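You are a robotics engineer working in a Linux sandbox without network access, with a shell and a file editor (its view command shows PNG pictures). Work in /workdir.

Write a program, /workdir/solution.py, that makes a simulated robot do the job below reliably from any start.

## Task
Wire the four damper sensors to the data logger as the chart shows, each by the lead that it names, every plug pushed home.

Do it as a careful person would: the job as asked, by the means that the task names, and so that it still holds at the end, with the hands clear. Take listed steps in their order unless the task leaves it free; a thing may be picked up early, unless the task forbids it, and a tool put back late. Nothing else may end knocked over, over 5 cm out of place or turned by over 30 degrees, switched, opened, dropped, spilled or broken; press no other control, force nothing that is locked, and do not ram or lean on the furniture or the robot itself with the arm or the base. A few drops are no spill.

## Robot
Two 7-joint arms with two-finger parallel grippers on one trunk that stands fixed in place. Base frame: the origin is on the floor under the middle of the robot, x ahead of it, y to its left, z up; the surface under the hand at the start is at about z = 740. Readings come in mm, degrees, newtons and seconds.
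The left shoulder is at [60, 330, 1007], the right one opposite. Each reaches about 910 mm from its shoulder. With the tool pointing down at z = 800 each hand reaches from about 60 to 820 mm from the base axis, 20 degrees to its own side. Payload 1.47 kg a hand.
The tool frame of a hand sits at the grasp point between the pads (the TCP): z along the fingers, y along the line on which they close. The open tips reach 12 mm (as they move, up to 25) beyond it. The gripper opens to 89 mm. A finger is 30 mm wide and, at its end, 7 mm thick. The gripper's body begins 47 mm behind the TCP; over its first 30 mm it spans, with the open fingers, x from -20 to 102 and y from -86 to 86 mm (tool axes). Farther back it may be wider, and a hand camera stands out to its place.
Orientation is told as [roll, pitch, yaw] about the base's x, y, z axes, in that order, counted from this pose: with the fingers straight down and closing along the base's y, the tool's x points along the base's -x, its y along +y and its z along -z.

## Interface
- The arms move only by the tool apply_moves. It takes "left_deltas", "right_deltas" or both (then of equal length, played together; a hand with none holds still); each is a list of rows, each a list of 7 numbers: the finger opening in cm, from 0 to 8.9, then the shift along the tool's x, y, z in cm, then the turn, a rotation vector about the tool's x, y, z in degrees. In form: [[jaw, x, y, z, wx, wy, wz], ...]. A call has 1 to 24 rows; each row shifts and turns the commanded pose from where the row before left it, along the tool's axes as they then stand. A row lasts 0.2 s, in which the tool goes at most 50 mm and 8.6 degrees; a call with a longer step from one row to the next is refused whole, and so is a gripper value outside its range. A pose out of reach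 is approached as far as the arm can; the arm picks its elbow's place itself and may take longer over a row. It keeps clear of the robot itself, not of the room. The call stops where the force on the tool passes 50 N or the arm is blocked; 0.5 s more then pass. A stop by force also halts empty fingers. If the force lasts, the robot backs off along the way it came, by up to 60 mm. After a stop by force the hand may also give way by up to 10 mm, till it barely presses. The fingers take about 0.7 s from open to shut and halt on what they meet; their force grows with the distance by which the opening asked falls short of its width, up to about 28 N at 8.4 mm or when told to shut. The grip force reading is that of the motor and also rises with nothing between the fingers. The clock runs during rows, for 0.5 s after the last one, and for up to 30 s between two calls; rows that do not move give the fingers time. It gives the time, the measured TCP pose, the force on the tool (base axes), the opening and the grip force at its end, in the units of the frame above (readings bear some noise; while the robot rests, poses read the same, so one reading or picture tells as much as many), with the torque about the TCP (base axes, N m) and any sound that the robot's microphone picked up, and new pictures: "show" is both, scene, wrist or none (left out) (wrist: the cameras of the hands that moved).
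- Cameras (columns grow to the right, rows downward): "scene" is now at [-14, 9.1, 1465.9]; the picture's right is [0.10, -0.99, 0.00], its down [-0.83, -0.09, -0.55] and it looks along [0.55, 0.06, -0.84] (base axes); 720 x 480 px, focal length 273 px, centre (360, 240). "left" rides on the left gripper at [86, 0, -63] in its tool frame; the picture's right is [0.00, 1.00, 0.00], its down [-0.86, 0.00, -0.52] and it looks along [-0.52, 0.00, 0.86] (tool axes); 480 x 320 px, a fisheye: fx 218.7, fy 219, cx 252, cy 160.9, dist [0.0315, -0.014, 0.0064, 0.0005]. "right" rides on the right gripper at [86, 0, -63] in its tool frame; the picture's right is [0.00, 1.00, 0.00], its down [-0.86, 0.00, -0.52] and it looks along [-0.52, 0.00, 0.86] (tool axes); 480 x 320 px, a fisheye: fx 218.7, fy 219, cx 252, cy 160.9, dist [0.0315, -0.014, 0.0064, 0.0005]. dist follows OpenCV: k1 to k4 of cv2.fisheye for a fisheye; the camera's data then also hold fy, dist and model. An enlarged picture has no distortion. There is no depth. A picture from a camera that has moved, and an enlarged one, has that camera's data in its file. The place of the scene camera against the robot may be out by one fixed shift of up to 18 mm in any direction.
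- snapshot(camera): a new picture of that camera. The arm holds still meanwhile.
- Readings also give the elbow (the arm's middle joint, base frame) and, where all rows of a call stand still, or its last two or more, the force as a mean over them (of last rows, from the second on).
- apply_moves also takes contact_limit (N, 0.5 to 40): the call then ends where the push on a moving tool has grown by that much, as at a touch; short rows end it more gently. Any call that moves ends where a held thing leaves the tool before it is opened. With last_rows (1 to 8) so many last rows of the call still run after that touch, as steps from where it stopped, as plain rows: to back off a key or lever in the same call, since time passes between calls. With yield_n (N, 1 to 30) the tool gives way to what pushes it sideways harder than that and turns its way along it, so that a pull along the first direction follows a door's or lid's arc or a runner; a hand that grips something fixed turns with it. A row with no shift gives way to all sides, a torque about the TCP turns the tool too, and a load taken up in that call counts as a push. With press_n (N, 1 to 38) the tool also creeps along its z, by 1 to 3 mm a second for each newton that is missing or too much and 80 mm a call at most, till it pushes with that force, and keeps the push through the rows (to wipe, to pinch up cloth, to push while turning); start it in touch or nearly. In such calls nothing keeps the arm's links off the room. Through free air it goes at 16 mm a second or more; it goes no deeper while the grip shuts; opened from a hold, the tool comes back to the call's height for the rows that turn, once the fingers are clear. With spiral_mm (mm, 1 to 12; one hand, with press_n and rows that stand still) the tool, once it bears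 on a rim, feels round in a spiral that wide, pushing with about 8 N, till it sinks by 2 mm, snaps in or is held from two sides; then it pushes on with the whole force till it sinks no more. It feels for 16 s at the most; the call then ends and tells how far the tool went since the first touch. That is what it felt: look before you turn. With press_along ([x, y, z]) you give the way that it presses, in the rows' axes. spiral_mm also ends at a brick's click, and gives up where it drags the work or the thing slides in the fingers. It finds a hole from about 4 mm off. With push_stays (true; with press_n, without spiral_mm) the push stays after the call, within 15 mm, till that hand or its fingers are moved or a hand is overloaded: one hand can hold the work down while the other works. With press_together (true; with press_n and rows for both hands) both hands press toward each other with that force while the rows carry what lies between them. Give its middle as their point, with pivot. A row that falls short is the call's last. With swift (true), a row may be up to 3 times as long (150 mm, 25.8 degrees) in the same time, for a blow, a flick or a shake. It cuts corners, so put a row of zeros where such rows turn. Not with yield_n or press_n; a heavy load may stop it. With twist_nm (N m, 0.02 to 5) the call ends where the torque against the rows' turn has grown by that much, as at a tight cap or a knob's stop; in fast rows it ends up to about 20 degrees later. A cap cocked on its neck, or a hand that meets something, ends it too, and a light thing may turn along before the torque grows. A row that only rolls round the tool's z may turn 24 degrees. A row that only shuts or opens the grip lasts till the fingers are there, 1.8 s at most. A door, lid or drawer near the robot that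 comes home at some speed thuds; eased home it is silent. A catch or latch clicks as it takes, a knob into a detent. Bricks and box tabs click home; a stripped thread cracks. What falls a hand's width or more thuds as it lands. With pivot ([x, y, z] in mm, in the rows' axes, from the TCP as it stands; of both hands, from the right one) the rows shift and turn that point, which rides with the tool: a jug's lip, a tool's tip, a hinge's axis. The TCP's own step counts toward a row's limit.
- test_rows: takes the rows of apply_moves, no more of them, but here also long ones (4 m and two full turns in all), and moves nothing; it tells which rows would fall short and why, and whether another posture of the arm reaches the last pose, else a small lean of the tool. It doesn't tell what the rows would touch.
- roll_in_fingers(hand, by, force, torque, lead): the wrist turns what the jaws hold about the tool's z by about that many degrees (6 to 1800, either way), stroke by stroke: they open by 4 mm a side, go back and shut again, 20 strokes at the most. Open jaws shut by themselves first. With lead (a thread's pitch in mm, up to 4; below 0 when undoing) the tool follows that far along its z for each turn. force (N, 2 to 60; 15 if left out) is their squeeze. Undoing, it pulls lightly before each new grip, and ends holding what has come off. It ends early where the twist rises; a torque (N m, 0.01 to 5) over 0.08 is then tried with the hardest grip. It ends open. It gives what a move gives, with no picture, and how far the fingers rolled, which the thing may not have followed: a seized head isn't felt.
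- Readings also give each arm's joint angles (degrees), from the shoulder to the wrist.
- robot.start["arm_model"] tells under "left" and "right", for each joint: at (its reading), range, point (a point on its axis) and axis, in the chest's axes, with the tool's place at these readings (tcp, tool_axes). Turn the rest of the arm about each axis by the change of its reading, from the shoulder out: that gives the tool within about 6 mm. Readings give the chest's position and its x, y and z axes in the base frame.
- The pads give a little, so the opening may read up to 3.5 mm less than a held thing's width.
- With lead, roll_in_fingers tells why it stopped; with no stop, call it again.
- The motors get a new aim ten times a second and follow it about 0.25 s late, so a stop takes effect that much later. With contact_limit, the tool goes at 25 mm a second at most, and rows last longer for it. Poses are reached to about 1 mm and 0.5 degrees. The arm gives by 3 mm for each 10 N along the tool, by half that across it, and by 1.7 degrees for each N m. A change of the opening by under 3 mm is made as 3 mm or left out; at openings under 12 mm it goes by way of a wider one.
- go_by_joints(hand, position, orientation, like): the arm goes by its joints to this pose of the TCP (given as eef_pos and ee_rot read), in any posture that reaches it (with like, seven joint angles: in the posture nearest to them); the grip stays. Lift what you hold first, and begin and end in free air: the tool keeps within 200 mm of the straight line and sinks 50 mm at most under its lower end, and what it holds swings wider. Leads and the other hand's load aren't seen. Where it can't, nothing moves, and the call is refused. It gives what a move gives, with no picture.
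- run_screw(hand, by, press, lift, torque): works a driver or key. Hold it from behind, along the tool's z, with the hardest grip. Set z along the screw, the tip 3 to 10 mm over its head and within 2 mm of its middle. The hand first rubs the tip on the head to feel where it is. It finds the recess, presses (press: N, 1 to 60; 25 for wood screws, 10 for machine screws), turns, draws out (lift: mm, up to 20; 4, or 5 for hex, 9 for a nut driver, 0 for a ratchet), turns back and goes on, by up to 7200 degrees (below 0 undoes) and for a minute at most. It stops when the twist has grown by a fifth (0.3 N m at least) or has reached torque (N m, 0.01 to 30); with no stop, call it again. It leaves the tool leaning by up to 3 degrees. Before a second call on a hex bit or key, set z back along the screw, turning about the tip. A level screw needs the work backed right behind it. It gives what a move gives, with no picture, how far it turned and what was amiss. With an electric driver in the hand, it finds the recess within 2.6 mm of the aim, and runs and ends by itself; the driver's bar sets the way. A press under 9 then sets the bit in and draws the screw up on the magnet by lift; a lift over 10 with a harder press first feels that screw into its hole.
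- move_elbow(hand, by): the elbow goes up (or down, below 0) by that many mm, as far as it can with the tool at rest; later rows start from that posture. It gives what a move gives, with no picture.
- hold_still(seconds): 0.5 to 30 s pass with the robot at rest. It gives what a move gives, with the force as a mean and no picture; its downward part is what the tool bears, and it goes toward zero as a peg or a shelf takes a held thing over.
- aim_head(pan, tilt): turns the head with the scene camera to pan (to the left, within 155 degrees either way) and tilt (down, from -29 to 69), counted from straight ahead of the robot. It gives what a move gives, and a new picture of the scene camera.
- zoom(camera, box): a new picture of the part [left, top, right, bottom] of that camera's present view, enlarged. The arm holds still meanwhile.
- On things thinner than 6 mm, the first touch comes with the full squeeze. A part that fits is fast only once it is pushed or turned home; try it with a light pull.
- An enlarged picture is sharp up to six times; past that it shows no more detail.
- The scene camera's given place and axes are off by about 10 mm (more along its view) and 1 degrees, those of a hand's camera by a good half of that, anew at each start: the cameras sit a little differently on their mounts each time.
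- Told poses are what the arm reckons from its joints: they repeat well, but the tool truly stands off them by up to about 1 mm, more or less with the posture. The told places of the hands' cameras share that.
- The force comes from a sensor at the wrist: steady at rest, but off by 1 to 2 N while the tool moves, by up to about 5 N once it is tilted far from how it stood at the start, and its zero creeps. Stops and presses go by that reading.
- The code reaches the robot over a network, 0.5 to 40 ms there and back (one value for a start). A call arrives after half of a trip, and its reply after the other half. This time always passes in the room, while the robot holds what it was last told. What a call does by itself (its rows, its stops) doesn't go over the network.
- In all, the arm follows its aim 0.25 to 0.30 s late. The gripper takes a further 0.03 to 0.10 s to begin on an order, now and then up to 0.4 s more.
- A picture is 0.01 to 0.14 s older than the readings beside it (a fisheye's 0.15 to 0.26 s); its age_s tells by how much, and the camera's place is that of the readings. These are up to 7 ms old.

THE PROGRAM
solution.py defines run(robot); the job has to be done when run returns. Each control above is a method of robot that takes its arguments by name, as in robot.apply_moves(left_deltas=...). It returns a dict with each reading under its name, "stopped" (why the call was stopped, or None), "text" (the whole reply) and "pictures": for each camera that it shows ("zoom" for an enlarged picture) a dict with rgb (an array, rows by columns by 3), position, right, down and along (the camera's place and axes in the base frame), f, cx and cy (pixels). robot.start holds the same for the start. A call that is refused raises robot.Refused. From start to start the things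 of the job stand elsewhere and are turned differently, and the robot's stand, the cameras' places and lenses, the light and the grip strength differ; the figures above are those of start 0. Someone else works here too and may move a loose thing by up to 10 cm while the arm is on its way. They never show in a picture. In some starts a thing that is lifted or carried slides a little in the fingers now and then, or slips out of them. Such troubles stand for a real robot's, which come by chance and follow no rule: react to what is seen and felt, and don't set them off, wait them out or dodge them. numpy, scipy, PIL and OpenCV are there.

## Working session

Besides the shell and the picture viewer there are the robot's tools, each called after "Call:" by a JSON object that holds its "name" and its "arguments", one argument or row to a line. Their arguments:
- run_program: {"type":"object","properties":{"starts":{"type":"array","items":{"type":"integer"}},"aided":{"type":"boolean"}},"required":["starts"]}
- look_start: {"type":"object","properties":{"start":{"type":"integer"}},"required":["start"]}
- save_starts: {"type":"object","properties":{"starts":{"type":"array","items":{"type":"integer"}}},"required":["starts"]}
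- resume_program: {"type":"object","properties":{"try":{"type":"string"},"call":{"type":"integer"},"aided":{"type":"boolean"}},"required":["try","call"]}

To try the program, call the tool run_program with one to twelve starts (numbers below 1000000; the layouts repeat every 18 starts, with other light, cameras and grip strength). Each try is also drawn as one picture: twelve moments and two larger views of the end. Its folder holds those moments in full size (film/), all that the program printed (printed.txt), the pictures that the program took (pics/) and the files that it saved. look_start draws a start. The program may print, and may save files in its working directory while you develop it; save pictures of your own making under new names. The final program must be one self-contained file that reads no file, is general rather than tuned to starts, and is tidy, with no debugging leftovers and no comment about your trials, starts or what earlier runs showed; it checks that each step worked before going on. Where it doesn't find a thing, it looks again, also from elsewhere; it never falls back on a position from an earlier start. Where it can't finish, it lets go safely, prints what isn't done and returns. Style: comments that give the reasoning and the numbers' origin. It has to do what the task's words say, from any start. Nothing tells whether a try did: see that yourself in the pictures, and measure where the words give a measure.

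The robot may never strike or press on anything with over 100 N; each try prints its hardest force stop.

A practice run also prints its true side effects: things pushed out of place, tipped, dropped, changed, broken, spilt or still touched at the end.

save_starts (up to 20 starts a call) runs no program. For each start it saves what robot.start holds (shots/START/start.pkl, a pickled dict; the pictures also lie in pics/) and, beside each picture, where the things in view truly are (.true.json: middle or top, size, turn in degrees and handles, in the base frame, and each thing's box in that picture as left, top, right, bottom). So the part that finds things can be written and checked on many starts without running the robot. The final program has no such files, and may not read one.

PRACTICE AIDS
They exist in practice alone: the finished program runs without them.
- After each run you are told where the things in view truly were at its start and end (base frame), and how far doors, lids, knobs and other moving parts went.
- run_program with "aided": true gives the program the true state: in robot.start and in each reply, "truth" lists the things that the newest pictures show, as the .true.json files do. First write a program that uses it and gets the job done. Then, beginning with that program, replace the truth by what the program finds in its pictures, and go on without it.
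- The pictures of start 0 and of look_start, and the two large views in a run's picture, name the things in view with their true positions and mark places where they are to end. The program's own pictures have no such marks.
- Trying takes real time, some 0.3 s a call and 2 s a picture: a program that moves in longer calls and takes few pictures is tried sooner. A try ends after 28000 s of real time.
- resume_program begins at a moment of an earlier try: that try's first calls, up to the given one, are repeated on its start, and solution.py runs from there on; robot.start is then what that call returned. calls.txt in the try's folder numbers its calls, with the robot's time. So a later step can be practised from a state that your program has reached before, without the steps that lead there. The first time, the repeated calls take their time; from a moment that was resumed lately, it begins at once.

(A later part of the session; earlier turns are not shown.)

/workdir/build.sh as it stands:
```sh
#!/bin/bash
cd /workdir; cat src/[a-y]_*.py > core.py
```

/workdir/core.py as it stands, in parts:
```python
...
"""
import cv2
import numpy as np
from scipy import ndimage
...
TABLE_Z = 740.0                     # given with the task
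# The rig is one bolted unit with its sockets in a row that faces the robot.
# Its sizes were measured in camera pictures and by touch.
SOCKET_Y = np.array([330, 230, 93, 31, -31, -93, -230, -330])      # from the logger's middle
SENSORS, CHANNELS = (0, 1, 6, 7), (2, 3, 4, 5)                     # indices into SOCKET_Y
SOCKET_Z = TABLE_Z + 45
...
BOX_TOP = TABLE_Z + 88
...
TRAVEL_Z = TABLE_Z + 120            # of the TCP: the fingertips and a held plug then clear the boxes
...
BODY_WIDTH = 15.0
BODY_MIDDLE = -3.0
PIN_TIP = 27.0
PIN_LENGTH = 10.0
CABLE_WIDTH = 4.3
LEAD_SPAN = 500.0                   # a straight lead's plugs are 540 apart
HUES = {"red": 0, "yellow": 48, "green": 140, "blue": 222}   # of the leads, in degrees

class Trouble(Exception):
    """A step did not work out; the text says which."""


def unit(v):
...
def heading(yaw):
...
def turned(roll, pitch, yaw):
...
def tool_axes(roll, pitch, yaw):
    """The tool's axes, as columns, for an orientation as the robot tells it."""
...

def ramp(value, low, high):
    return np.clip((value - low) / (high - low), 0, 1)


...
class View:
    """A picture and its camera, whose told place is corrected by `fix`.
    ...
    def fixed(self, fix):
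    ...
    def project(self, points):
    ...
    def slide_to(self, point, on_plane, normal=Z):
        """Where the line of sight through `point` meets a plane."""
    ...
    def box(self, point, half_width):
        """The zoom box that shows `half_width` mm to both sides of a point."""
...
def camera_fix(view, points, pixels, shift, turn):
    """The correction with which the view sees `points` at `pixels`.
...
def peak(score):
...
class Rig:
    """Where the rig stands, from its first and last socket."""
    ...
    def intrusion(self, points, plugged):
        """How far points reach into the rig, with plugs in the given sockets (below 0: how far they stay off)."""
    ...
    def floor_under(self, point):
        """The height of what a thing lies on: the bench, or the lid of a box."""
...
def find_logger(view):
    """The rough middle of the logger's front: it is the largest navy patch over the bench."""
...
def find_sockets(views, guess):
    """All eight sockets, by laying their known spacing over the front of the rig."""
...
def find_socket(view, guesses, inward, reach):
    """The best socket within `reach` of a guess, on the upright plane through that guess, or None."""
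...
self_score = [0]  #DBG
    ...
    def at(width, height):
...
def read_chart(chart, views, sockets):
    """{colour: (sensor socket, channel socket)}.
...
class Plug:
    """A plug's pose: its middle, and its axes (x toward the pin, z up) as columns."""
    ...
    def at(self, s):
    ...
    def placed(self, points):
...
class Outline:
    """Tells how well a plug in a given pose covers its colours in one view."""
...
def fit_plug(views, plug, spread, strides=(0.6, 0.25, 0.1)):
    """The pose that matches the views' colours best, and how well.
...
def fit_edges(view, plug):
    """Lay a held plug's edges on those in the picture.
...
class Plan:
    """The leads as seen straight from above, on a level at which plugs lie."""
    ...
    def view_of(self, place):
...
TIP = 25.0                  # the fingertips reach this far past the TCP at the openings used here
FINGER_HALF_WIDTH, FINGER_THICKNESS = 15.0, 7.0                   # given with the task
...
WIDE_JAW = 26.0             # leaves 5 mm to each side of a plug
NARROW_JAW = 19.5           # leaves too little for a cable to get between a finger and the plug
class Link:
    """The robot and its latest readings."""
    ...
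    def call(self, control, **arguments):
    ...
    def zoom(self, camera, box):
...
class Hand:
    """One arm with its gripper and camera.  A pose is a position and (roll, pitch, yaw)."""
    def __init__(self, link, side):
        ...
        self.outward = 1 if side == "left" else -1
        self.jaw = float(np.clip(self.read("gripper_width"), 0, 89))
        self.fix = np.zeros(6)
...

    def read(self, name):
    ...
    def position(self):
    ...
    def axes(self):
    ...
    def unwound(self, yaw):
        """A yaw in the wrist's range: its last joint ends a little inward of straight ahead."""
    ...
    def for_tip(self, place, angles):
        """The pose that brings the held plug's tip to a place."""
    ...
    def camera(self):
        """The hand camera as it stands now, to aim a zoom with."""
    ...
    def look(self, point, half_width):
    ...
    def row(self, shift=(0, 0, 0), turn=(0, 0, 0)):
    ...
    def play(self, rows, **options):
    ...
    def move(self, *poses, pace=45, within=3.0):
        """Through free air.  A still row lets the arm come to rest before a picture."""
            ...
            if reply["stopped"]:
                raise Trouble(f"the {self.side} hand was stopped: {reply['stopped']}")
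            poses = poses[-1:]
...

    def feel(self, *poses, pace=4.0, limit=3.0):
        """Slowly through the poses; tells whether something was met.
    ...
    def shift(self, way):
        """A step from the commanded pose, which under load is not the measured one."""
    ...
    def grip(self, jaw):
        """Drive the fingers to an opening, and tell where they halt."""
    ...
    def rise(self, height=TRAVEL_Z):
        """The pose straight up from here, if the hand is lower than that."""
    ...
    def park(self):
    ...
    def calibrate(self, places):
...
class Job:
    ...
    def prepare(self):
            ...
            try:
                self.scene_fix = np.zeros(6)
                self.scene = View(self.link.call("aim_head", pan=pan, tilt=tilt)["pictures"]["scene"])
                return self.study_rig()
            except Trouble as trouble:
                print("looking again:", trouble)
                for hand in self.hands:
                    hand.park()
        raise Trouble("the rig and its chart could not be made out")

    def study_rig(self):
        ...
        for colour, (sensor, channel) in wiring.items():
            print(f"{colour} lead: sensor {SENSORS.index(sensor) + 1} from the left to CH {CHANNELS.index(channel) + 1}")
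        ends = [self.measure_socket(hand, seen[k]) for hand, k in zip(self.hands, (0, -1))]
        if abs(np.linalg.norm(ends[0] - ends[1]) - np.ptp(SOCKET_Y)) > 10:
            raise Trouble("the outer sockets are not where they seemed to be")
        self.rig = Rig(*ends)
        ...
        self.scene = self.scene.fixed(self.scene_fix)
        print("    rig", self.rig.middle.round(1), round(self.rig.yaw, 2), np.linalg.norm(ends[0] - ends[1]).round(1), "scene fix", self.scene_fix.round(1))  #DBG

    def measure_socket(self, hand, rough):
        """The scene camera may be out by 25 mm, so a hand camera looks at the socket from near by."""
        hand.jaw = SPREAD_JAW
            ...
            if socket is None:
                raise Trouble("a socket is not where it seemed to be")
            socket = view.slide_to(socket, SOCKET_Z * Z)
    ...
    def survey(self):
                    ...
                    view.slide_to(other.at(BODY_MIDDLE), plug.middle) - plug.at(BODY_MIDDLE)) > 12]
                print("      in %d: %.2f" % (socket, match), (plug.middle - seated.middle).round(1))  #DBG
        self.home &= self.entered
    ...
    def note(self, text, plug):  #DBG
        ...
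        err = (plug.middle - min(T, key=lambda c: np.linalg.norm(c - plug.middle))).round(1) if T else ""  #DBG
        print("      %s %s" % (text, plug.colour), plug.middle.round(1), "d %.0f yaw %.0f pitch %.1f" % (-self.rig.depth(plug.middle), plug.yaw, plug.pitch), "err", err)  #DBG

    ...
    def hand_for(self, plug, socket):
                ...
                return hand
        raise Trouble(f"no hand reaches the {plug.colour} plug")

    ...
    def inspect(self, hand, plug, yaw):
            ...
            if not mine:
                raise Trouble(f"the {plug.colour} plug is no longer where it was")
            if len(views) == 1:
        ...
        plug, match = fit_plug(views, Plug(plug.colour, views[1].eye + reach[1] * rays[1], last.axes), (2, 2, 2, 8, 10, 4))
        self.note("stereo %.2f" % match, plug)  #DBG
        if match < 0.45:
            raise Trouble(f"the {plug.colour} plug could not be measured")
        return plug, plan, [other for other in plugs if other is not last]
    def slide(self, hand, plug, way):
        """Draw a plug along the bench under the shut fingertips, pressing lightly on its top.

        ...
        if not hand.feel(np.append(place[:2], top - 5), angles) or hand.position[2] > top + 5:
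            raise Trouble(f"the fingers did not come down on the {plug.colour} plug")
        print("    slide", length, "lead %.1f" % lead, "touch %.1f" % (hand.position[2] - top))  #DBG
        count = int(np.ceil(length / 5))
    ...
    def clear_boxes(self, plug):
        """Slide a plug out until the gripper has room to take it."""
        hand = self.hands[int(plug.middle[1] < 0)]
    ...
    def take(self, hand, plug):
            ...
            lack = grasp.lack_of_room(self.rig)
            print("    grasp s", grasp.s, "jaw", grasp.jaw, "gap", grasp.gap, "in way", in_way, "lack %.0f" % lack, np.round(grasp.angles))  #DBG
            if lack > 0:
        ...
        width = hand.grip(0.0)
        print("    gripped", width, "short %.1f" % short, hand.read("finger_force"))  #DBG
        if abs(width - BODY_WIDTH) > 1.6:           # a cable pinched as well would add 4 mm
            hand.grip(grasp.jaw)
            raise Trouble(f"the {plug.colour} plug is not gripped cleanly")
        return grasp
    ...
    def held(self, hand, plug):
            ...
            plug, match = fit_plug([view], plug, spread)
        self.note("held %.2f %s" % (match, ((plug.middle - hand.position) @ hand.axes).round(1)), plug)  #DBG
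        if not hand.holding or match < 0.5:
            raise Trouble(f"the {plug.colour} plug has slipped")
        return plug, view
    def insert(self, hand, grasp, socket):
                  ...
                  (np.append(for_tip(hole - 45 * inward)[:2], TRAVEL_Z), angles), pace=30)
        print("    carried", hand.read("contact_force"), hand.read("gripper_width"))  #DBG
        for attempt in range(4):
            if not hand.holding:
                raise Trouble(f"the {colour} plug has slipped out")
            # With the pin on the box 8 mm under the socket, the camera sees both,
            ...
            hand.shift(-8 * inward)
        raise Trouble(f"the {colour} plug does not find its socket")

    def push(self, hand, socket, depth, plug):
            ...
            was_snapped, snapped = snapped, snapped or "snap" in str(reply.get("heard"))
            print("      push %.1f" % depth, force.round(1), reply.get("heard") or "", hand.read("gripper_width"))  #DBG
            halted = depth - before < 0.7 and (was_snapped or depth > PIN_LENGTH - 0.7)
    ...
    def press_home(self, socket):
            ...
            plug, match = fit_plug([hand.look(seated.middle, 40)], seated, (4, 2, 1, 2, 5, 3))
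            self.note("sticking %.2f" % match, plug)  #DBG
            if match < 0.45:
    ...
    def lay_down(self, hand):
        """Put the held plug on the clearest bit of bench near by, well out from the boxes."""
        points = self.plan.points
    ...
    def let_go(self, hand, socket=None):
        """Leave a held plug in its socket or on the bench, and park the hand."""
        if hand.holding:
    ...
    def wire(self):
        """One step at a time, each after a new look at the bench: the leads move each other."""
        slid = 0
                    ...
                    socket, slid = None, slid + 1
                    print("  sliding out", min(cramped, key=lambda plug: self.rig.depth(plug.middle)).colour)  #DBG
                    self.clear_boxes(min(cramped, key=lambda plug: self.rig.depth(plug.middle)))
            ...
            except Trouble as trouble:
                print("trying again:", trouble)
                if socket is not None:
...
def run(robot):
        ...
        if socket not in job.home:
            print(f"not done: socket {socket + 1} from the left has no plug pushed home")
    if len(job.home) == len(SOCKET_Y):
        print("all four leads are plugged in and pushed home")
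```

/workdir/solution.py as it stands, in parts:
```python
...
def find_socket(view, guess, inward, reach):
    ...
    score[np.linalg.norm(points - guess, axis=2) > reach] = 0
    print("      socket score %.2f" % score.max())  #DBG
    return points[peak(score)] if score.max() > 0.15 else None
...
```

View /workdir/v/b.png

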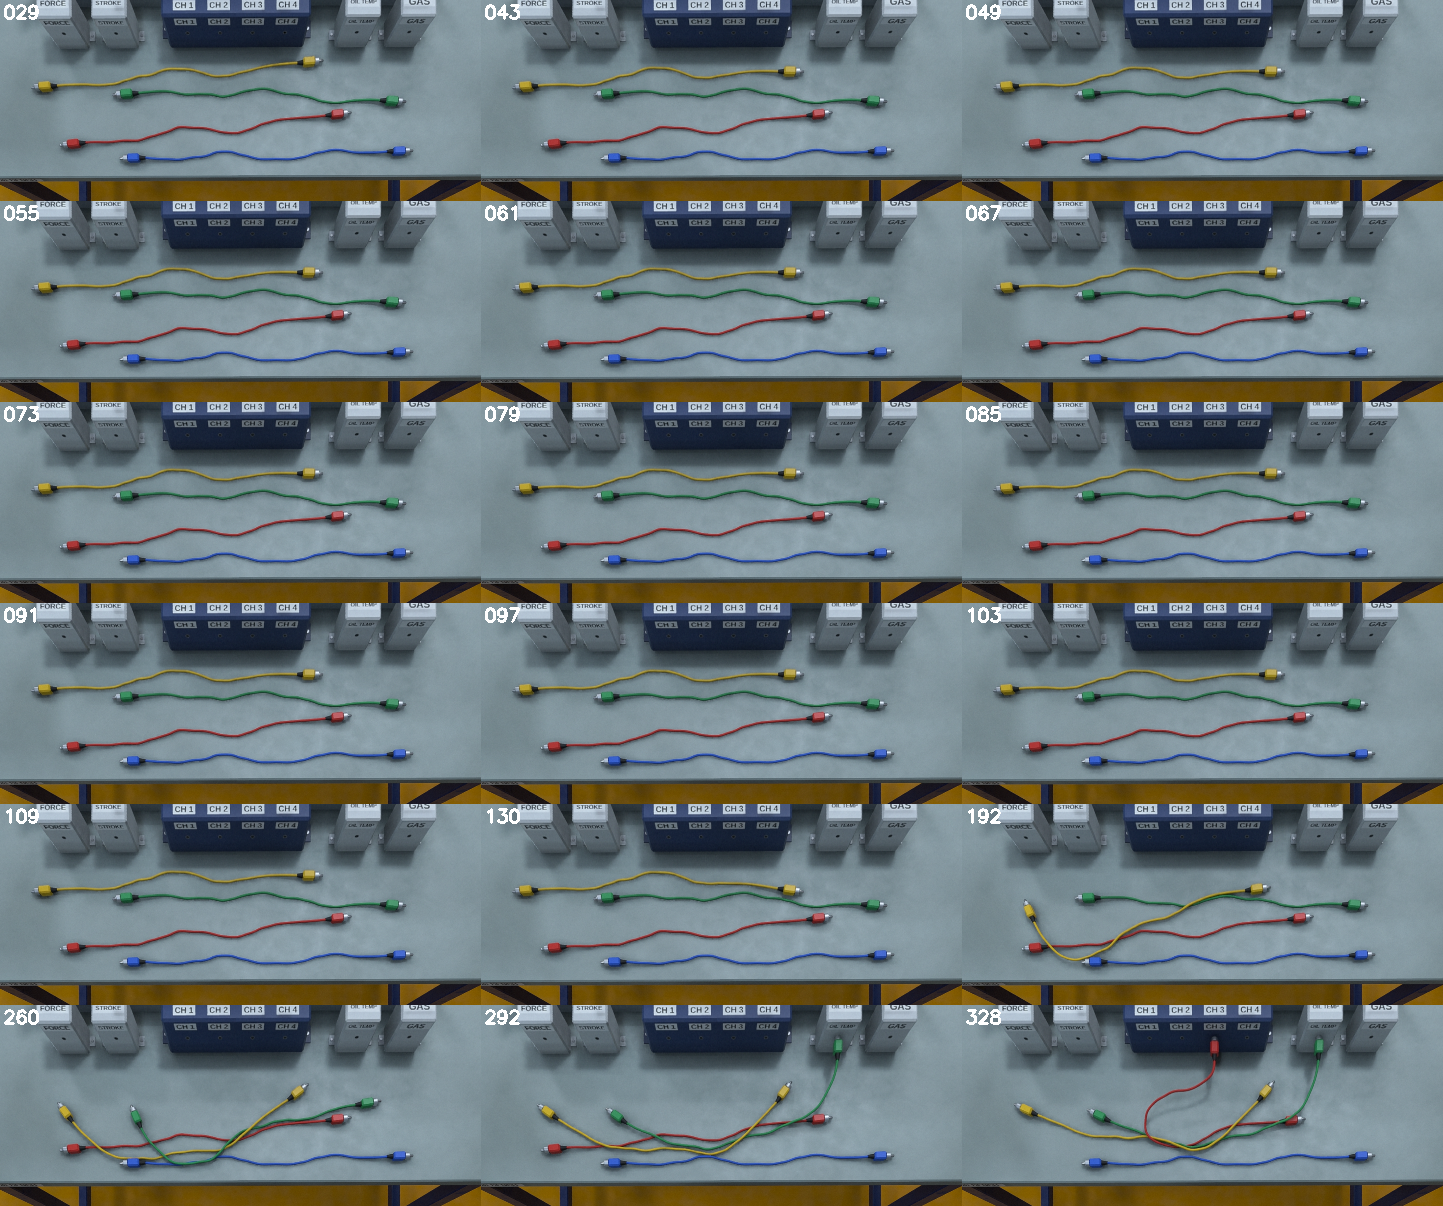

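View /workdir/v/a.png

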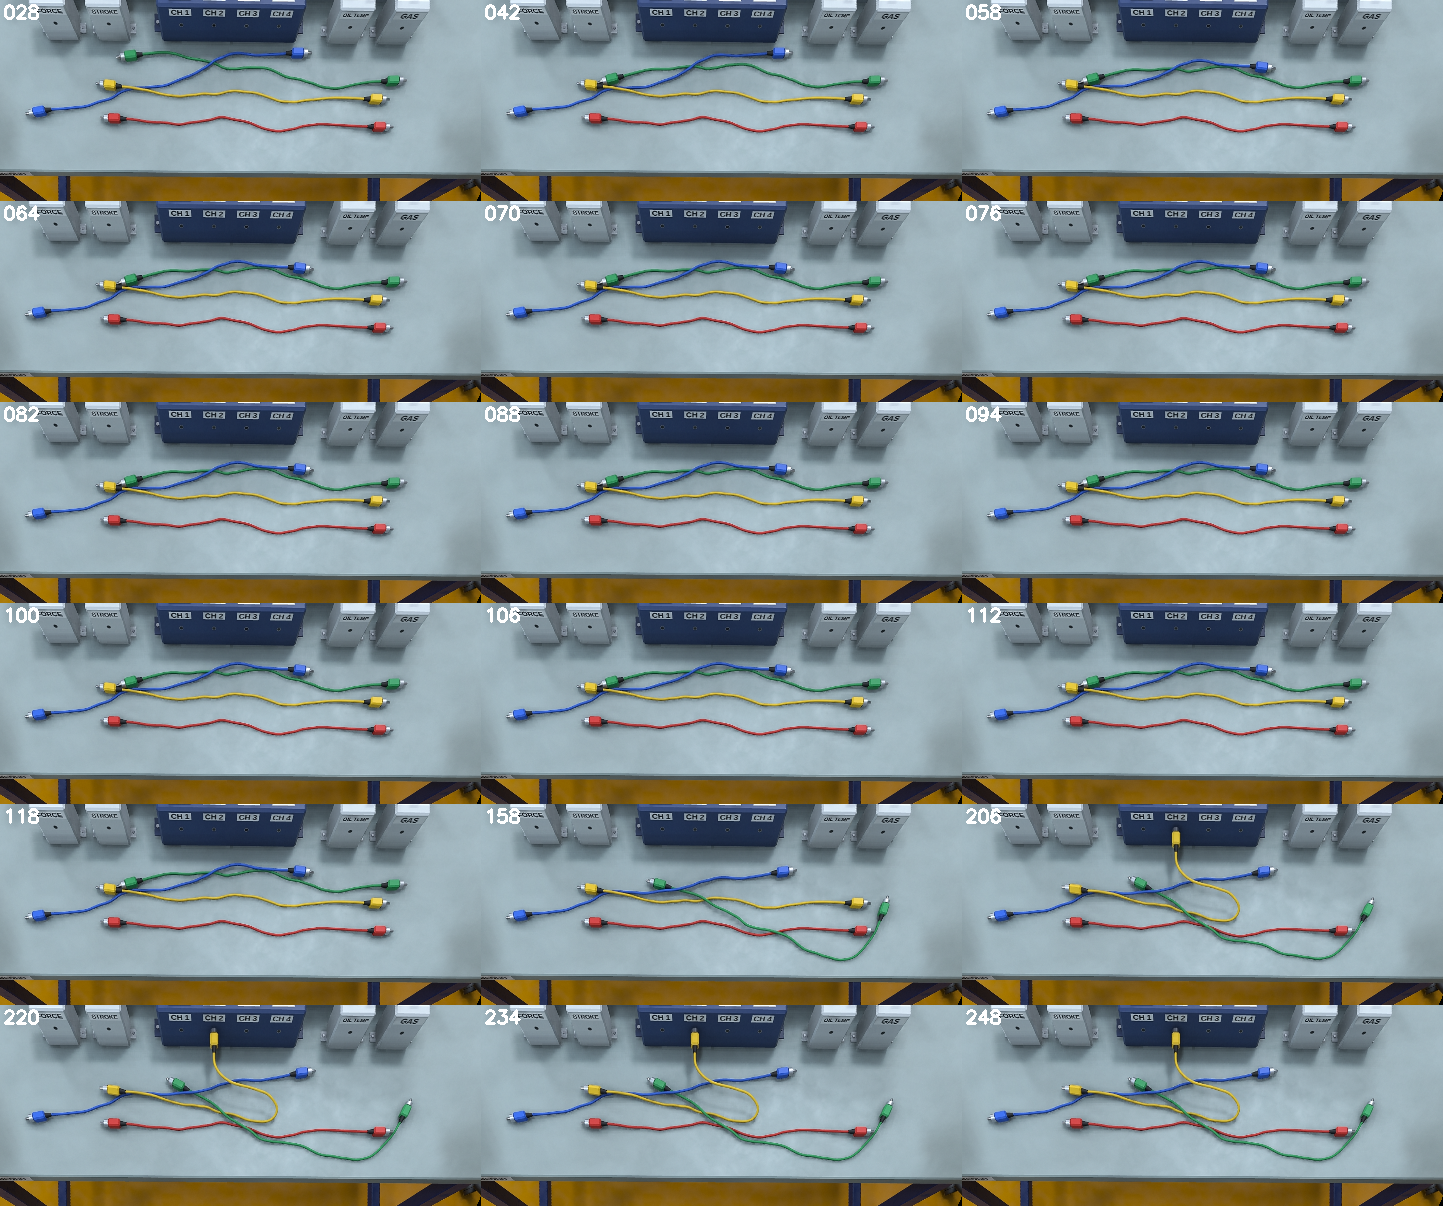

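```bash
cd /workdir && git -C /workdir status >/dev/null 2>&1 || true; mv src/e_job.py old_e_job.py
cat > src/e_grasp.py <<'E'


# -------------------------------------------------------------------- grasps

GRIP_DEPTH = TIP - 6        # of a plug's axis in the tool: the tips then end 1.5 mm over the bench
GRIP_S = -7.0               # along the plug; when it is home, the fingers stand 9 mm off the box
LEAN = 12                   # the most that still brings the tips past the axis of a plug on the bench
LEAST_X = 260               # nearer to the trunk the wrist does not bend enough to point straight down


class Grasp:
    """A way of taking a plug from above, with its pin pointing away from the camera.

    The fingers stand `s` along the plug, open by `jaw`, and end `gap` over
    the floor.  They may lean sideways, and stand askew by `twist`, as they
    square the plug when they shut.  With a `sweep` (along and across the
    plug) they come down that far off, and brush other leads aside on their
    way in.
    """

    def __init__(self, plug, floor, s=GRIP_S, jaw=WIDE_JAW, lean=0, twist=0, gap=1.4, sweep=(0, 0)):
        self.plug, self.s, self.jaw, self.sweep = plug, s, jaw + 0.55 * abs(twist), sweep
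        # Slopes under 5 degrees and heights under 2.5 mm are within the error of measuring.
        self.angles = (lean, np.clip(plug.pitch, -30, 30) * (abs(plug.pitch) > 5), plug.yaw + twist)
        self.axes = tool_axes(*self.angles)
        self.centre, down = plug.at(s), self.axes[:, 2]
        if plug.middle[2] < floor + BODY_WIDTH / 2 + 2.5:
            self.centre[2] = floor + BODY_WIDTH / 2
        outline = gripper_outline(self.jaw) @ self.axes.T
        lowest = outline[:, 2].min()
        too_low = floor + gap - (self.centre[2] - GRIP_DEPTH * down[2] + lowest)
        self.position = self.centre - (GRIP_DEPTH + max(too_low, 0)) * down
        self.path = [self.position]
        if sweep[1]:                        # just over the plug's top, and so under the middle of a cable on it
            self.path.insert(0, self.position + (self.centre[2] + BODY_WIDTH / 2 + 1.2 - self.position[2] - lowest) * Z)
        if any(sweep):
            self.path.insert(0, self.path[0] + sweep[0] * heading(plug.yaw) + sweep[1] * heading(plug.yaw + 90))
        self.outline = np.vstack([place + outline for place in self.path])

    @property
    def kind(self):
        return tuple(np.sign(self.sweep))

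    @property
    def poses(self):
        """From above the leads down to the plug."""
        first = self.path[0] + (TIP - 6 + self.centre[2] + 55 - self.path[0][2]) * -self.axes[:, 2]
        return [(place, self.angles) for place in (first, *self.path)]

    def bite(self, position):
        """How far the tips reach past the plug's axis, with the tool at a position."""
        return (position - self.centre) @ self.axes[:, 2] + TIP

    def obstruction(self, obstacles):
        """The weight of the obstacles under or between the fingertips, where these come down."""
        along, across, weight = obstacles.T
        return weight[(np.abs(along - self.s - self.sweep[0]) < FINGER_HALF_WIDTH + 3)
                      & (np.abs(across - self.sweep[1]) < self.jaw / 2 + FINGER_THICKNESS + 0.5)].sum()


def obstacles_round(plug, plan, plugs, raised):
    """Rows of (along, across, weight) for what lies round a plug.

    The weight is an area in mm2, scaled by how likely the thing stands in the
    way: the tips pass over a cable on the bench, but not over one that
    crosses the plug, nor always over those of the `raised` colours.
    """
    ways = np.column_stack([heading(plug.yaw), heading(plug.yaw + 90)])
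    rows = []
    for colour, mask in plan.masks.items():
        flat = (plan.points[mask > 0] - plug.middle) @ ways
        flat = flat[(np.abs(flat) < 75).all(axis=1) & ((colour != plug.colour) | (np.abs(flat[:, 1]) > 13))]
        crossing = np.sum((np.abs(flat - [BODY_MIDDLE, 0]) < [17, 4]).all(axis=1)) * plan.step ** 2 > 10
        weight = 1 if crossing else 0.4 if colour in raised else 0.1
        rows.append(np.column_stack([flat, np.full(len(flat), weight * plan.step ** 2)]))
    for other in plugs:
        if other.colour != plug.colour or np.linalg.norm(other.middle - plug.middle) > 12:
            body = other.placed(np.array([(s, y, 0) for s in range(-22, 25, 4) for y in (-6, 0, 6) if s < 17 or not y]))
            rows.append(np.column_stack([(body - plug.middle) @ ways, np.full(len(body), 40)]))
    return np.vstack(rows)


def grasps_for(plug, floor, obstacles, twist, failed):
    """All ways of taking a plug, the most promising first; `failed` are the kinds that did not work."""
    gap = CABLE_WIDTH + 0.9 if Grasp(plug, floor).obstruction(obstacles) > 0.6 else 1.4
    sweeps = [(0, 0), *((along, 0) for along in (20, 30, 40, 50)),
              *((0, side * across) for side in (-1, 1) for across in (20, 28, 36))]
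    options = []
    for (s, lean, jaw, sweep) in product((GRIP_S, -11, -4), (0, LEAN, -LEAN), (WIDE_JAW, NARROW_JAW), sweeps):
        grasp = Grasp(plug, floor, s, jaw, lean, twist, gap, sweep)
        bite = grasp.bite(grasp.position)
        # Each departure from the plain grasp has its price, in mm2 of obstacles.
        cost = (grasp.obstruction(obstacles) + (20 + 0.3 * np.abs(sweep).sum()) * any(sweep)
                + 150 * failed.count(grasp.kind) + 3 * (s != GRIP_S) + 2 * (jaw != WIDE_JAW) + abs(lean) + 6 * (6 - bite))
        if bite > -2:
            options.append((cost, grasp))
        grasp.cost = cost  #DBG
    return [grasp for _, grasp in sorted(options, key=lambda option: option[0])]
E
cat > src/f_job.py <<'E'


# ------------------------------------------------------------------- the job

class Job:
    def __init__(self, robot):
        self.link = Link(robot)
        self.hands = [Hand(self.link, side) for side in ("left", "right")]
        self.scene = self.rig = self.plan = None
        self.scene_fix = np.zeros(6)
        self.colour_of = {}             # socket: colour of the lead that belongs in it
        self.mouths = {}                # socket: the hand that served it, and where that hand saw its mouth
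        self.entered = set()            # sockets with their plug in them
        self.home = {}                  # those in which it is home: the plug as the scene camera then saw it
        self.failures = dict.fromkeys(range(len(SOCKET_Y)), 0)
        self.failed_grasps = {socket: [] for socket in self.failures}

    # ---- getting to know the place

    def overview(self, point, half_width):
        return View(self.link.zoom("scene", self.scene.box(point, half_width)), self.scene_fix)

    def prepare(self):
        # Another aim of the head gives another view, should the first not do.
        for pan, tilt in ((0, 50), (0, 42), (10, 52), (-10, 52)):
            try:
                for hand in self.hands:
                    hand.park()
                self.scene_fix = np.zeros(6)
                self.scene = View(self.link.call("aim_head", pan=pan, tilt=tilt)["pictures"]["scene"])
                return self.study_rig()
            except Trouble as trouble:
                print("looking again:", trouble)
        raise Trouble("the rig and its chart could not be made out")

    def study_rig(self):
        guess = find_logger(self.overview(np.array([540, 0, SOCKET_Z]), 540))
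        fronts = [self.overview(guess + y * Y, 190) for y in (280, 0, -280)]
        seen = find_sockets(fronts, guess)
        # The chart stands on the bench behind the rig and is 420 wide.
        wiring = read_chart(self.overview(guess + 250 * X + 165 * Z, 420), fronts, seen)
        self.colour_of = {socket: colour for colour, pair in wiring.items() for socket in pair}
        for colour, (sensor, channel) in wiring.items():
            print(f"{colour} lead: sensor {SENSORS.index(sensor) + 1} from the left to CH {CHANNELS.index(channel) + 1}")
        ends = [self.measure_socket(hand, seen[k]) for hand, k in zip(self.hands, (0, -1))]
        if abs(np.linalg.norm(ends[0] - ends[1]) - np.ptp(SOCKET_Y)) > 10:
            raise Trouble("the outer sockets are not where they seemed to be")
        self.rig = Rig(*ends)
        self.scene_fix = camera_fix(fronts[1], self.rig.sockets, fronts[1].project(seen), 12, 1)
        self.scene = self.scene.fixed(self.scene_fix)
        print("    rig", self.rig.middle.round(1), round(self.rig.yaw, 2), np.linalg.norm(ends[0] - ends[1]).round(1), "scene fix", self.scene_fix.round(1))  #DBG

    def measure_socket(self, hand, rough):
        """The scene camera may be out by 25 mm, so a hand camera looks at the socket from near by."""
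        hand.calibrate([rough - (140 + 20 * k) * X - 60 * k * hand.outward * Y + 75 * Z for k in (2, 1, 0)])
        hand.move((rough - 85 * X + 60 * Z, (0, 0, 0)))
        view = hand.look(rough, 45)
        # A socket has its true size only on the right plane; its known height then tells the place.
        guesses = [rough + offset * X for offset in range(-24, 25, 12)]
        for reach in (40, 4):
            socket = find_socket(view, guesses, X, reach)
            print("      socket score %.2f" % self_score[0], socket)  #DBG
            if socket is None:
                raise Trouble("a socket is not where it seemed to be")
            guesses = [view.slide_to(socket, SOCKET_Z * Z)]
        hand.park()
        return guesses[0]

    def bench(self, y):
        """The middle of the free bench at a distance to the left, at the height of a plug that lies there."""
        return self.rig.middle - 130 * self.rig.inward + y * Y + (TABLE_Z + BODY_WIDTH / 2 - SOCKET_Z) * Z

    def open_sockets(self, colour):
        return [k for k in sorted(self.colour_of) if self.colour_of[k] == colour and k not in self.entered]

    def survey(self):
        """Check that the plugs put in are still in; gives the loose plugs, as many as are wanted."""
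        self.plan = Plan([self.overview(self.bench(y), 320) for y in (270, -270)], self.bench(0), 600, 290, 1.0)
        for socket in self.mouths:
            seated = self.rig.seated(self.colour_of[socket], socket)
            plug, match = fit_plug([self.plan.view_of(seated.middle)], seated, (3, 1.5, 0.3, 1, 1, 2), (0.6, 0.2))
            print("      in %d: %.2f" % (socket, match), (plug.middle - seated.middle).round(1))  #DBG
            self.entered.discard(socket)
            if match > 0.35:
                self.entered.add(socket)
            if socket in self.home:
                self.home[socket] = self.home[socket] or plug
                if match <= 0.35 or (self.home[socket].middle - plug.middle) @ self.rig.inward > 2:
                    print(f"the plug in socket {socket + 1} seems to have been pulled")
                    del self.home[socket]
        return self.wanted(self.plan.plugs(self.rig, [colour for colour in HUES if self.open_sockets(colour)]))

    def wanted(self, plugs):
        """The first plugs of each colour that its open sockets call for, none of them twice."""
        kept = []
        for plug in plugs:
            like = [other for other in kept if other.colour == plug.colour]
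            if len(like) < len(self.open_sockets(plug.colour)) and all(
                    np.linalg.norm(other.middle - plug.middle) > 20 for other in like):
                kept.append(plug)
                self.note("loose", plug)  #DBG
        return kept

    def search(self):
        """Look for the plugs that the scene camera misses with the hands' cameras."""
        found = []
        for hand in self.hands:
            hand.jaw = 89.0
            for y in (420, 130):
                middle = self.bench(y * hand.outward)
                hand.move((middle + 240 * Z, (0, 0, 90 * hand.outward)), within=10)
                found += Plan([hand.look(middle, 200)], middle, 200, 200, 1.0).plugs(self.rig)
            hand.park()
        return self.wanted(found)

    def note(self, text, plug):  #DBG
        T = [t for t in self.link.truth if t["name"] == plug.colour + " plug"]  #DBG
        t = min(T, key=lambda t: np.linalg.norm(t["centre"] - plug.middle)) if T else None  #DBG
        err = "err %s tilt %s" % ((plug.middle - t["centre"]).round(1), t.get("tilt")) if T else ""  #DBG
        print("      %s %s" % (text, plug.colour), plug.middle.round(1), "d %.0f yaw %.0f pitch %.1f" % (-self.rig.depth(plug.middle), plug.yaw, plug.pitch), err)  #DBG

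    # ---- choosing what to do next

    def lack_of_room(self, grasp):
        """How much farther from the rig the gripper would have to be, with 3 mm to spare."""
        return self.rig.intrusion(grasp.outline, self.entered) + 3

    def cramped(self, plug):
        """How far a plug has to be drawn out before it can be taken, with 4 mm for the error of its place."""
        floor = self.rig.floor_under(plug.middle)
        return max(min(self.lack_of_room(Grasp(plug, floor, jaw=NARROW_JAW, lean=lean)) for lean in (0, LEAN, -LEAN)) + 4, 0)

    def obstacles(self, plug, plan, plugs):
        return obstacles_round(plug, plan, plugs, {self.colour_of[socket] for socket in self.entered})

    def cost(self, plug, socket, loose):
        """What speaks against dealing with this plug next."""
        rig, others = self.rig, [other for other in loose if other is not plug]
        cost = 300 * self.failures[socket] - 0.2 * rig.depth(plug.middle)
        if self.cramped(plug):
            # It is slid out first, unless it would run into a plug that can go before.
            return cost - 200 + 500 * any(abs((other.middle - plug.middle) @ rig.left) < 45
                                          and -110 < rig.depth(other.middle) < rig.depth(plug.middle) for other in others)
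        # A plugged cable sweeps out by some 200 mm in a quarter turn: toward the middle from
        # a sensor, and from the logger toward where it lay.  Plugs there had better go first.
        side = -np.sign(SOCKET_Y[socket]) if socket in SENSORS else np.sign((plug.middle - rig.middle) @ rig.left)
        turn = np.linspace(0, np.pi / 2, 20)[:, None]
        cable = rig.sockets[socket] - (25 + 180 * np.sin(turn)) * rig.inward + 130 * side * (1 - np.cos(turn)) * rig.left
        for other in others:
            distance = np.linalg.norm((cable - other.at(BODY_MIDDLE))[:, :2], axis=1).min()
            cost += ramp(distance, 85, 45) * (700 if self.cramped(other) else 250 if rig.depth(other.middle) > -120 else 150)
            # An end that would drag the lead's other end along is the worse one to begin with.
            cost += 60 * (other.colour == plug.colour and np.linalg.norm(other.middle - rig.sockets[socket]) > LEAD_SPAN)
        plain = Grasp(plug, rig.floor_under(plug.middle), jaw=NARROW_JAW)
        return cost + min(plain.obstruction(self.obstacles(plug, self.plan, loose)), 200)

    def choose(self, loose):
        """The loose plug to deal with next and its socket, or None."""
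        options = []
        for colour in HUES:
            sockets = self.open_sockets(colour)
            plugs = sorted((plug for plug in loose if plug.colour == colour), key=lambda plug: -plug.middle[1])
            if len(plugs) == 1:         # the nearer socket, if the lead's other end is not in sight
                sockets.sort(key=lambda k: np.linalg.norm(self.rig.sockets[k] - plugs[0].middle))
            options += [(plug, socket) for plug, socket in zip(plugs, sockets) if self.failures[socket] < MOST_FAILURES]
        print("      costs", [(p.colour[0], k, int(self.cost(p, k, loose))) for p, k in options])  #DBG
        return min(options, key=lambda option: self.cost(*option, loose), default=None)

    def reaches(self, hand, grasp, socket):
        at_socket = (self.rig.sockets[socket] - 20 * self.rig.inward + GRIP_DEPTH * Z, (0, 0, self.rig.yaw))
        return hand.reaches(*grasp.poses, grasp.poses[0], at_socket)

    def hand_for(self, plug, socket):
        """The hand that has to turn least, of those that reach both plug and socket, and the twist that it needs."""
        floor, y = self.rig.floor_under(plug.middle), self.rig.sockets[socket][1]
        hands = sorted(self.hands, key=lambda hand: abs(hand.unwound(plug.yaw)) - 0.2 * hand.outward * y)
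        for twist, hand, lean in product((0, 20, 40), hands, (0, LEAN, -LEAN)):
            if self.reaches(hand, Grasp(plug, floor, lean=lean, twist=twist * hand.outward), socket):
                return hand, twist * hand.outward
        raise Trouble(f"no hand reaches the {plug.colour} plug")

    # ---- taking a plug

    def inspect(self, hand, plug, yaw):
        """The plug's exact pose from two views 60 mm apart, and the obstacles round it."""
        height = self.rig.floor_under(plug.middle) + TRAVEL_Z - TABLE_Z
        # The step is across the camera's view, so the fingers never hide the plug.
        aside = 60 * heading(yaw + 90)
        aside *= np.sign(aside @ ([400, 250 * hand.outward, 0] - plug.middle)) or 1
        hand.jaw, views, seen = WIDE_JAW, [], []
        for offset in (aside, 0):
            place = np.append(plug.at(BODY_MIDDLE)[:2], height) + offset
            hand.move(*hand.rise(height), (np.maximum(place, [LEAST_X, -np.inf, 0]), (0, 0, yaw)))
            views.append(hand.look(plug.middle, 70))
            plan = Plan(views[-1:], plug.middle, 72, 72, 0.5)
            plugs = plan.plugs(self.rig)
            # A plug that other leads cut up is still found by starting from where it was.
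            mine = [other for other in plugs if other.colour == plug.colour] or [
                fit for fit, match in [fit_plug(views[-1:], plug, (6, 6, 1, 3, 3, 15))] if match > 0.35]
            if not mine:
                raise Trouble(f"the {plug.colour} plug is no longer where it was")
            plug = min(mine, key=lambda other: np.linalg.norm(other.middle - plug.middle))
            seen.append(plug)
        # The two lines of sight cross at the plug's true height.
        rays = [unit(plug.middle - view.eye) for plug, view in zip(seen, views)]
        reach = np.linalg.lstsq(np.column_stack([rays[0], -rays[1]]), views[1].eye - views[0].eye, rcond=None)[0]
        plug, match = fit_plug(views, Plug(plug.colour, views[1].eye + reach[1] * rays[1], plug.axes), (2, 2, 2, 8, 10, 4))
        self.note("stereo %.2f" % match, plug)  #DBG
        if match < 0.35:
            raise Trouble(f"the {plug.colour} plug could not be measured")
        return plug, self.obstacles(plug, plan, [other for other in plugs if other is not seen[-1]])

    def slide(self, hand, plug, distance):
        """Draw a plug out from the boxes under the shut fingertips, pressing lightly on its top.

        Facing the boxes the gripper is only 20 mm deep, so it gets at plugs
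        that lie too near them to be taken.  The plug rolls, and so follows by
        some 0.6 of the way; the stroke ends before the fingers run off it.
        """
        rig, angles, body = self.rig, (0, 0, self.rig.yaw), plug.at(BODY_MIDDLE)
        place = body + min(8, -23 - rig.depth(body)) * rig.inward
        stroke = min(distance / 0.6, max((FINGER_HALF_WIDTH + (place - body) @ rig.inward) / 0.4, 20))
        top = np.append(place[:2], max(body[2], TABLE_Z + BODY_WIDTH / 2) + BODY_WIDTH / 2 + TIP)
        hand.jaw = 0.0
        hand.move((np.append(place[:2], TRAVEL_Z), angles), (top + 14 * Z, angles))
        if not hand.feel((top - 5 * Z, angles)) or hand.position[2] > top[2] + 7:
            raise Trouble(f"the fingers did not come down on the {plug.colour} plug")
        print("    slide %.0f" % stroke, "touch %.1f" % (hand.position[2] - top[2]))  #DBG
        count = int(np.ceil(stroke / 5))
        hand.play([hand.row(-rig.inward * stroke / count @ hand.axes)] * count, press_n=3)
        hand.shift(16 * Z)
        return Plug(plug.colour, plug.middle - 0.6 * stroke * rig.inward, plug.axes)

    def make_room(self, plug):
        """Slide a plug out until the gripper has room to take it."""
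        hand = self.hands[int(plug.middle[1] < 0)]
        try:
            for stroke in range(5):
                plug, _ = self.inspect(hand, plug, self.rig.yaw)
                if stroke and not self.cramped(plug):
                    return
                plug = self.slide(hand, plug, self.cramped(plug) + 16)      # room enough to stand upright
            raise Trouble(f"the {plug.colour} plug does not come away from the boxes")
        finally:
            self.let_go(hand)

    def take(self, hand, plug, socket, twist):
        """Grip a plug by the flats of its body, and lift it."""
        plug, obstacles = self.inspect(hand, plug, plug.yaw + twist)
        floor, colour = self.rig.floor_under(plug.middle), plug.colour
        roomy = [grasp for grasp in grasps_for(plug, floor, obstacles, twist, self.failed_grasps[socket])
                 if self.lack_of_room(grasp) <= 0]
        # Reach hangs mostly on the lean, so the best few of each lean are tried.
        tried = [grasp for k, grasp in enumerate(roomy) if sum(other.angles == grasp.angles for other in roomy[:k]) < 3]
        grasp = next((grasp for grasp in tried if self.reaches(hand, grasp, socket)), None)
        if grasp is None:
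            self.slide(hand, plug, 20)
            raise Trouble(f"there was no room to take the {colour} plug")
        print("    grasp s", grasp.s, "jaw", grasp.jaw, "sweep", grasp.sweep, "bite %.1f" % grasp.bite(grasp.position), "in way %.0f (plain %.0f)" % (grasp.obstruction(obstacles), Grasp(plug, floor).obstruction(obstacles)), "lack %.0f" % self.lack_of_room(grasp), np.round(grasp.angles))  #DBG
        self.failed_grasps[socket].append(grasp.kind)
        hand.jaw, down = grasp.jaw, grasp.axes[:, 2]
        above, *path = grasp.poses
        hand.move(above, (path[0][0] - 26 * down, grasp.angles), within=1.5)
        # Cables give way to 6 N; the bench and another plug do not.
        if hand.feel(*path, limit=6):
            print("    met something", hand.read("contact_force"), (hand.position - grasp.position).round(1))  #DBG
            hand.shift(-1 * down)
        off = (hand.position - grasp.position) @ grasp.axes
        if grasp.bite(hand.position) < -2 or np.abs(off[:2]).max() > 3:
            raise Trouble(f"something lies in the way of the {colour} plug")
        width = hand.grip(0.0)
        print("    gripped", width, "bite %.1f" % grasp.bite(hand.position), hand.read("finger_force"))  #DBG
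        # Across its bevels the body is 17.7 wide; a cable pinched as well would make it 19.3.
        if not BODY_WIDTH - 1.6 < width < BODY_WIDTH + 3:
            hand.grip(grasp.jaw)
            raise Trouble(f"the {colour} plug is not gripped cleanly")
        # The fingers have drawn the plug to their middle and squared it.
        hand.load = Plug(colour, np.array([grasp.s, 0, TIP - grasp.bite(hand.position)]), tool_axes(0, 0, 0))
        hand.move((hand.position - 30 * down, grasp.angles),
                  (np.append(hand.position[:2], floor + TRAVEL_Z - TABLE_Z) - 25 * down * [1, 1, 0], grasp.angles), pace=25)
        if self.measure_load(hand)[1] > 0.2:
            raise Trouble(f"another lead has come along with the {colour} plug")
        self.failed_grasps[socket].pop()

    # ---- plugging it in

    def measure_load(self, hand):
        """Find the held plug in the fingers; gives the picture and the share of the plug that other leads hide."""
        plug, view = hand.plug, hand.look(hand.position + hand.axes @ [-10, 0, GRIP_DEPTH], 36)
        plug, match = fit_plug([view], plug, (5, 0.5, 3, 1, 10, 1))
        covered = Outline(view, plug, 6).covered(plug)
        if not hand.holding or match < 0.25:
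            self.note("held %.2f" % match, plug)  #DBG
            raise Trouble(f"the {plug.colour} plug has slipped")
        hand.plug = fit_edges(view, plug)
        self.note("held %.2f cov %.2f %s (%.1f)" % (match, covered, hand.load.middle.round(1), plug.pitch), hand.plug)  #DBG
        return view, covered

    def levelling(self, hand):
        """The tool's orientation that holds the plug level and square to the boxes."""
        pitch = -Plug(None, None, tool_axes(0, 0, 0) @ hand.load.axes).pitch
        pitch *= abs(pitch) > 2.5           # less is within the error of measuring, and does no harm
        # The fingers must clear the box up to its top, and still hold 10 mm of the body.
        gap = PIN_TIP - PIN_LENGTH - hand.load.middle[0] - FINGER_HALF_WIDTH
        if gap - (BOX_TOP - SOCKET_Z) * max(np.sin(np.radians(pitch)), 0) < 1.5 or gap > 22 or pitch < -25:
            raise Trouble(f"the {hand.load.colour} plug has shifted too far in the fingers")
        return 0, pitch, self.rig.yaw

    def insert(self, hand, socket):
        inward, hole, colour = self.rig.inward, self.rig.sockets[socket], hand.load.colour
        place, angles = hand.for_tip(hole - 40 * inward, self.levelling(hand))
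        hand.move((np.append(place[:2], TRAVEL_Z), angles), pace=30)
        print("    carried", hand.read("contact_force"), hand.read("gripper_width"))  #DBG
        for _ in range(4):
            if not hand.holding:
                raise Trouble(f"the {colour} plug has slipped out")
            # With the pin on the box 8 mm under the socket, the camera sees both,
            # in one plane: their offset is then free of the camera's errors.
            angles, under = self.levelling(hand), hole - 8 * Z
            hand.move(hand.for_tip(under - 25 * inward, angles), hand.for_tip(under - 11 * inward, angles), pace=25)
            touched = hand.feel(hand.for_tip(under + 15 * inward, angles))
            hand.play([hand.row()])
            view, _ = self.measure_load(hand)
            tip = hand.plug.at(PIN_TIP)
            mouth = find_socket(view, [view.slide_to(hole, tip, inward)], inward, 9) if touched else None
            print("    touched", touched, hand.read("contact_force"), "tip", (tip - hole).round(1), "mouth", None if mouth is None else (mouth - hole).round(1), "%.2f" % self_score[0])  #DBG
            hand.shift(-4 * inward)
            if not touched:
                continue
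            if mouth is None:               # hidden by a lead: the spiral will have to find it
                mouth = view.slide_to(hole, tip, inward)
            self.mouths[socket] = hand, mouth
            hand.move(hand.for_tip(mouth - 4 * inward, self.levelling(hand)), pace=10, within=0.8)
            level = hand.angles
            snapped = self.push(hand, socket, level, 3, 36)
            if self.depth_in(hand, socket) < 2:
                reply = hand.play([hand.row()], press_n=9, spiral_mm=6, press_along=[float(c) for c in inward @ hand.axes])
                print("    spiral %.1f" % self.depth_in(hand, socket), (hand.plug.at(PIN_TIP) - mouth).round(1), hand.angles, reply["text"][:160])  #DBG
                snapped = self.push(hand, socket, level, 3, 36) or "snap" in str(reply.get("heard"))
            if self.judge(hand, socket, snapped):
                return
            hand.shift(-10 * inward)
        raise Trouble(f"the {colour} plug does not find its socket")

    def depth_in(self, hand, socket):
        return (hand.plug.at(PIN_TIP) - self.mouths[socket][1]) @ self.rig.inward

    def push(self, hand, socket, level, stride, most):
        """Push straight on, by `stride` mm at a time and up to `most` N; tells whether the plug snapped in.

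        The arm gives by 0.5 mm and 0.07 degrees for each N, so its aim has to
        run well ahead of it, and is steered by what is measured.  The pin meets
        a rising force, snaps in 1 or 2 mm before the end and then goes no farther.
        """
        inward, aim, aim_axes = self.rig.inward, hand.position, hand.axes
        depth, snapped = self.depth_in(hand, socket), False
        step = (stride + max(-depth, 0)) * inward
        for _ in range(24):
            turn = Rotation.from_matrix(hand.axes.T @ tool_axes(*level))
            reply = hand.play([hand.row(step @ aim_axes, turn.as_rotvec(degrees=True))])
            aim, aim_axes = aim + step, aim_axes @ turn.as_matrix()
            before, depth, force = depth, self.depth_in(hand, socket), hand.read("contact_force")
            thrust = -force @ inward
            halted = depth - before < 0.7 and thrust > 20 and snapped
            missed = depth < 1.2 and thrust > 9
            snapped = snapped or "snap" in str(reply.get("heard"))
            print("      push %.1f" % depth, force.round(1), (hand.plug.at(PIN_TIP) - self.mouths[socket][1])[1:].round(1), "%.1f" % hand.angles[1], reply.get("heard") or "", reply["stopped"] or "")  #DBG
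            # Travel far past the pin's length means that the fingers slip along the plug.
            if reply["stopped"] or halted or missed or thrust > most or depth > PIN_LENGTH + 3:
                break
            # Giving way to the side force keeps the pin from jamming; under load the arm also sags.
            step = stride * inward + (force + thrust * inward) * [0.15, 0.15, 0.25] + 0.15 * stride * (thrust > 5) * Z
        if not reply["stopped"]:            # the load comes off, or the arm would spring on when the fingers open
            rest = hand.position + 0.5 * inward, hand.angles
            hand.play(hand.rows([rest], 8, start=(aim, tool_angles(aim_axes))) + [hand.row()])
        return snapped

    def judge(self, hand, socket, snapped):
        """Note how far in the held plug is, by the camera, as it may have slipped; tells whether it is in."""
        if self.depth_in(hand, socket) > 2:
            self.entered.add(socket)
        self.measure_load(hand)
        depth = self.depth_in(hand, socket)
        print("    judged %.1f" % depth, "snap", snapped, hand.read("contact_force"))  #DBG
        if depth < 2:
            self.entered.discard(socket)
        elif depth > PIN_LENGTH - (2 if snapped else 0.7):
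            self.home[socket] = None
        return socket in self.entered

    def press_home(self, socket):
        """Push a plug that is in its socket, but not home, from behind its body, where the fingers cannot slip."""
        (hand, mouth), rig = self.mouths[socket], self.rig
        plug = Plug(self.colour_of[socket], mouth - (PIN_TIP - 8) * rig.inward, turned(0, 0, rig.yaw))
        angles = (0, 0, rig.yaw)
        try:
            hand.jaw = WIDE_JAW
            hand.move((np.append(plug.at(-35)[:2], TRAVEL_Z), angles), (plug.at(-25) + 45 * Z, angles))
            plug, match = fit_plug([hand.look(plug.middle, 40)], plug, (4, 1.5, 0.3, 1, 3, 3))
            self.note("sticking %.2f" % match, plug)  #DBG
            if match < 0.35:
                raise Trouble(f"the {plug.colour} plug is not in its socket")
            place = plug.at(-16 - FINGER_HALF_WIDTH) + GRIP_DEPTH * Z
            hand.move((place + 25 * Z, angles), within=1)
            hand.feel((place, angles), limit=6)
            width = hand.grip(0.0)
            print("    boot", width, (hand.position - place).round(1), hand.read("contact_force"))  #DBG
            if width < CABLE_WIDTH:
                raise Trouble(f"the {plug.colour} plug is not gripped")
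            hand.plug = plug
            snapped = self.push(hand, socket, angles, 2, 42)
            plug, match = fit_plug([hand.look(plug.middle, 40)], hand.plug, (3, 1, 0.3, 1, 3, 3))
            depth = (plug.at(PIN_TIP) - mouth) @ rig.inward
            print("    pressed %.1f" % depth, "match %.2f" % match, "snap", snapped)  #DBG
            if depth > PIN_LENGTH - (2.5 if snapped else 1.2):
                self.home[socket] = None
        finally:
            hand.grip(WIDE_JAW)
            hand.park()

    def lay_down(self, hand):
        """Put the held plug on the clearest bit of bench near by, well out from the boxes."""
        points = self.plan.points
        room = cv2.distanceTransform(1 - self.plan.leads, cv2.DIST_L2, 5) * self.plan.step
        fit = np.minimum(room, 40) - 0.15 * np.linalg.norm(points - hand.position, axis=2)
        fit[(np.abs(self.rig.depth(points) + 165) > 45) | (points[..., 0] < LEAST_X)] = -np.inf
        place = points[peak(fit)] + GRIP_DEPTH * Z
        angles = (0, 0, hand.outward * max(hand.outward * hand.angles[2], 30))
        back = hand.position - max(self.rig.depth(hand.position) + 60, 0) * self.rig.inward
        hand.move((back, hand.angles), (np.append(back[:2], max(back[2], TRAVEL_Z)), hand.angles),
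                  (np.append(place[:2], TRAVEL_Z), angles), (place + 30 * Z, angles), pace=30)
        hand.feel((place, angles))

    def let_go(self, hand, socket=None):
        """Leave a held plug in its socket or on the bench, and park the hand."""
        if hand.holding:
            if socket not in self.entered:
                self.lay_down(hand)
            hand.grip(WIDE_JAW)
        hand.park()

    def connect(self, plug, socket):
        hand, twist = self.hand_for(plug, socket)
        try:
            self.take(hand, plug, socket, twist)
            self.insert(hand, socket)
        finally:
            self.let_go(hand, socket)

    def wire(self):
        """One step at a time, each after a new look at the bench: the leads move each other."""
        for _ in range(60):
            loose = self.survey()
            print("  t", self.link.now["time_s"], "entered", sorted(self.entered), "home", sorted(self.home))  #DBG
            if len(self.home) == len(SOCKET_Y): return  #DBG
            if self.link.now["time_s"] > 900: return  #DBG
            unsure = [k for k in self.entered if k not in self.home and self.failures[k] < MOST_FAILURES]
            socket = None
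            try:
                if unsure:
                    socket = unsure[0]
                    print("  pressing", socket)  #DBG
                    self.failures[socket] += 1
                    self.press_home(socket)
                    continue
                if len(self.entered) == len(SOCKET_Y):
                    return
                plug, socket = self.choose(loose) or self.choose(self.search()) or (None, None)
                if plug is None:
                    return
                if self.cramped(plug):
                    print("  sliding out", plug.colour, socket)  #DBG
                    self.make_room(plug)
                else:
                    print("  taking", plug.colour, socket)  #DBG
                    self.connect(plug, socket)
            except Trouble as trouble:
                print("trying again:", trouble)
                if socket is None:
                    raise
                self.failures[socket] += 1


def run(robot):
    job = Job(robot)
    try:
        job.prepare()
        job.wire()
    except Trouble as trouble:
        print("stopped:", trouble)
    for socket in range(len(SOCKET_Y)):
        if socket not in job.home:
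            print(f"not done: socket {socket + 1} from the left has no plug pushed home")
    if len(job.home) == len(SOCKET_Y):
        print("all four leads are plugged in and pushed home")
E
python3 - <<'E'
import re
p='/workdir/src/a_head.py'; s=open(p).read()
s=s.replace('import cv2\nimport numpy','from itertools import product\n\nimport cv2\nimport numpy')
s=s.replace('''def ramp(''','''def tool_angles(axes):
    return Rotation.from_matrix(axes @ np.diag([-1.0, 1.0, -1.0])).as_euler("xyz", degrees=True)


def ramp(''')
s=s.replace('''

class Trouble''','''
MOST_FAILURES = 7                   # tries for one socket, before it is given up


class Trouble''')
open(p,'w').write(s)
E
./build.sh; python3 -c "import core"; python3 -m pyflakes core.py 2>&1 | head
```

```text
python3.13: No module named pyflakes
```

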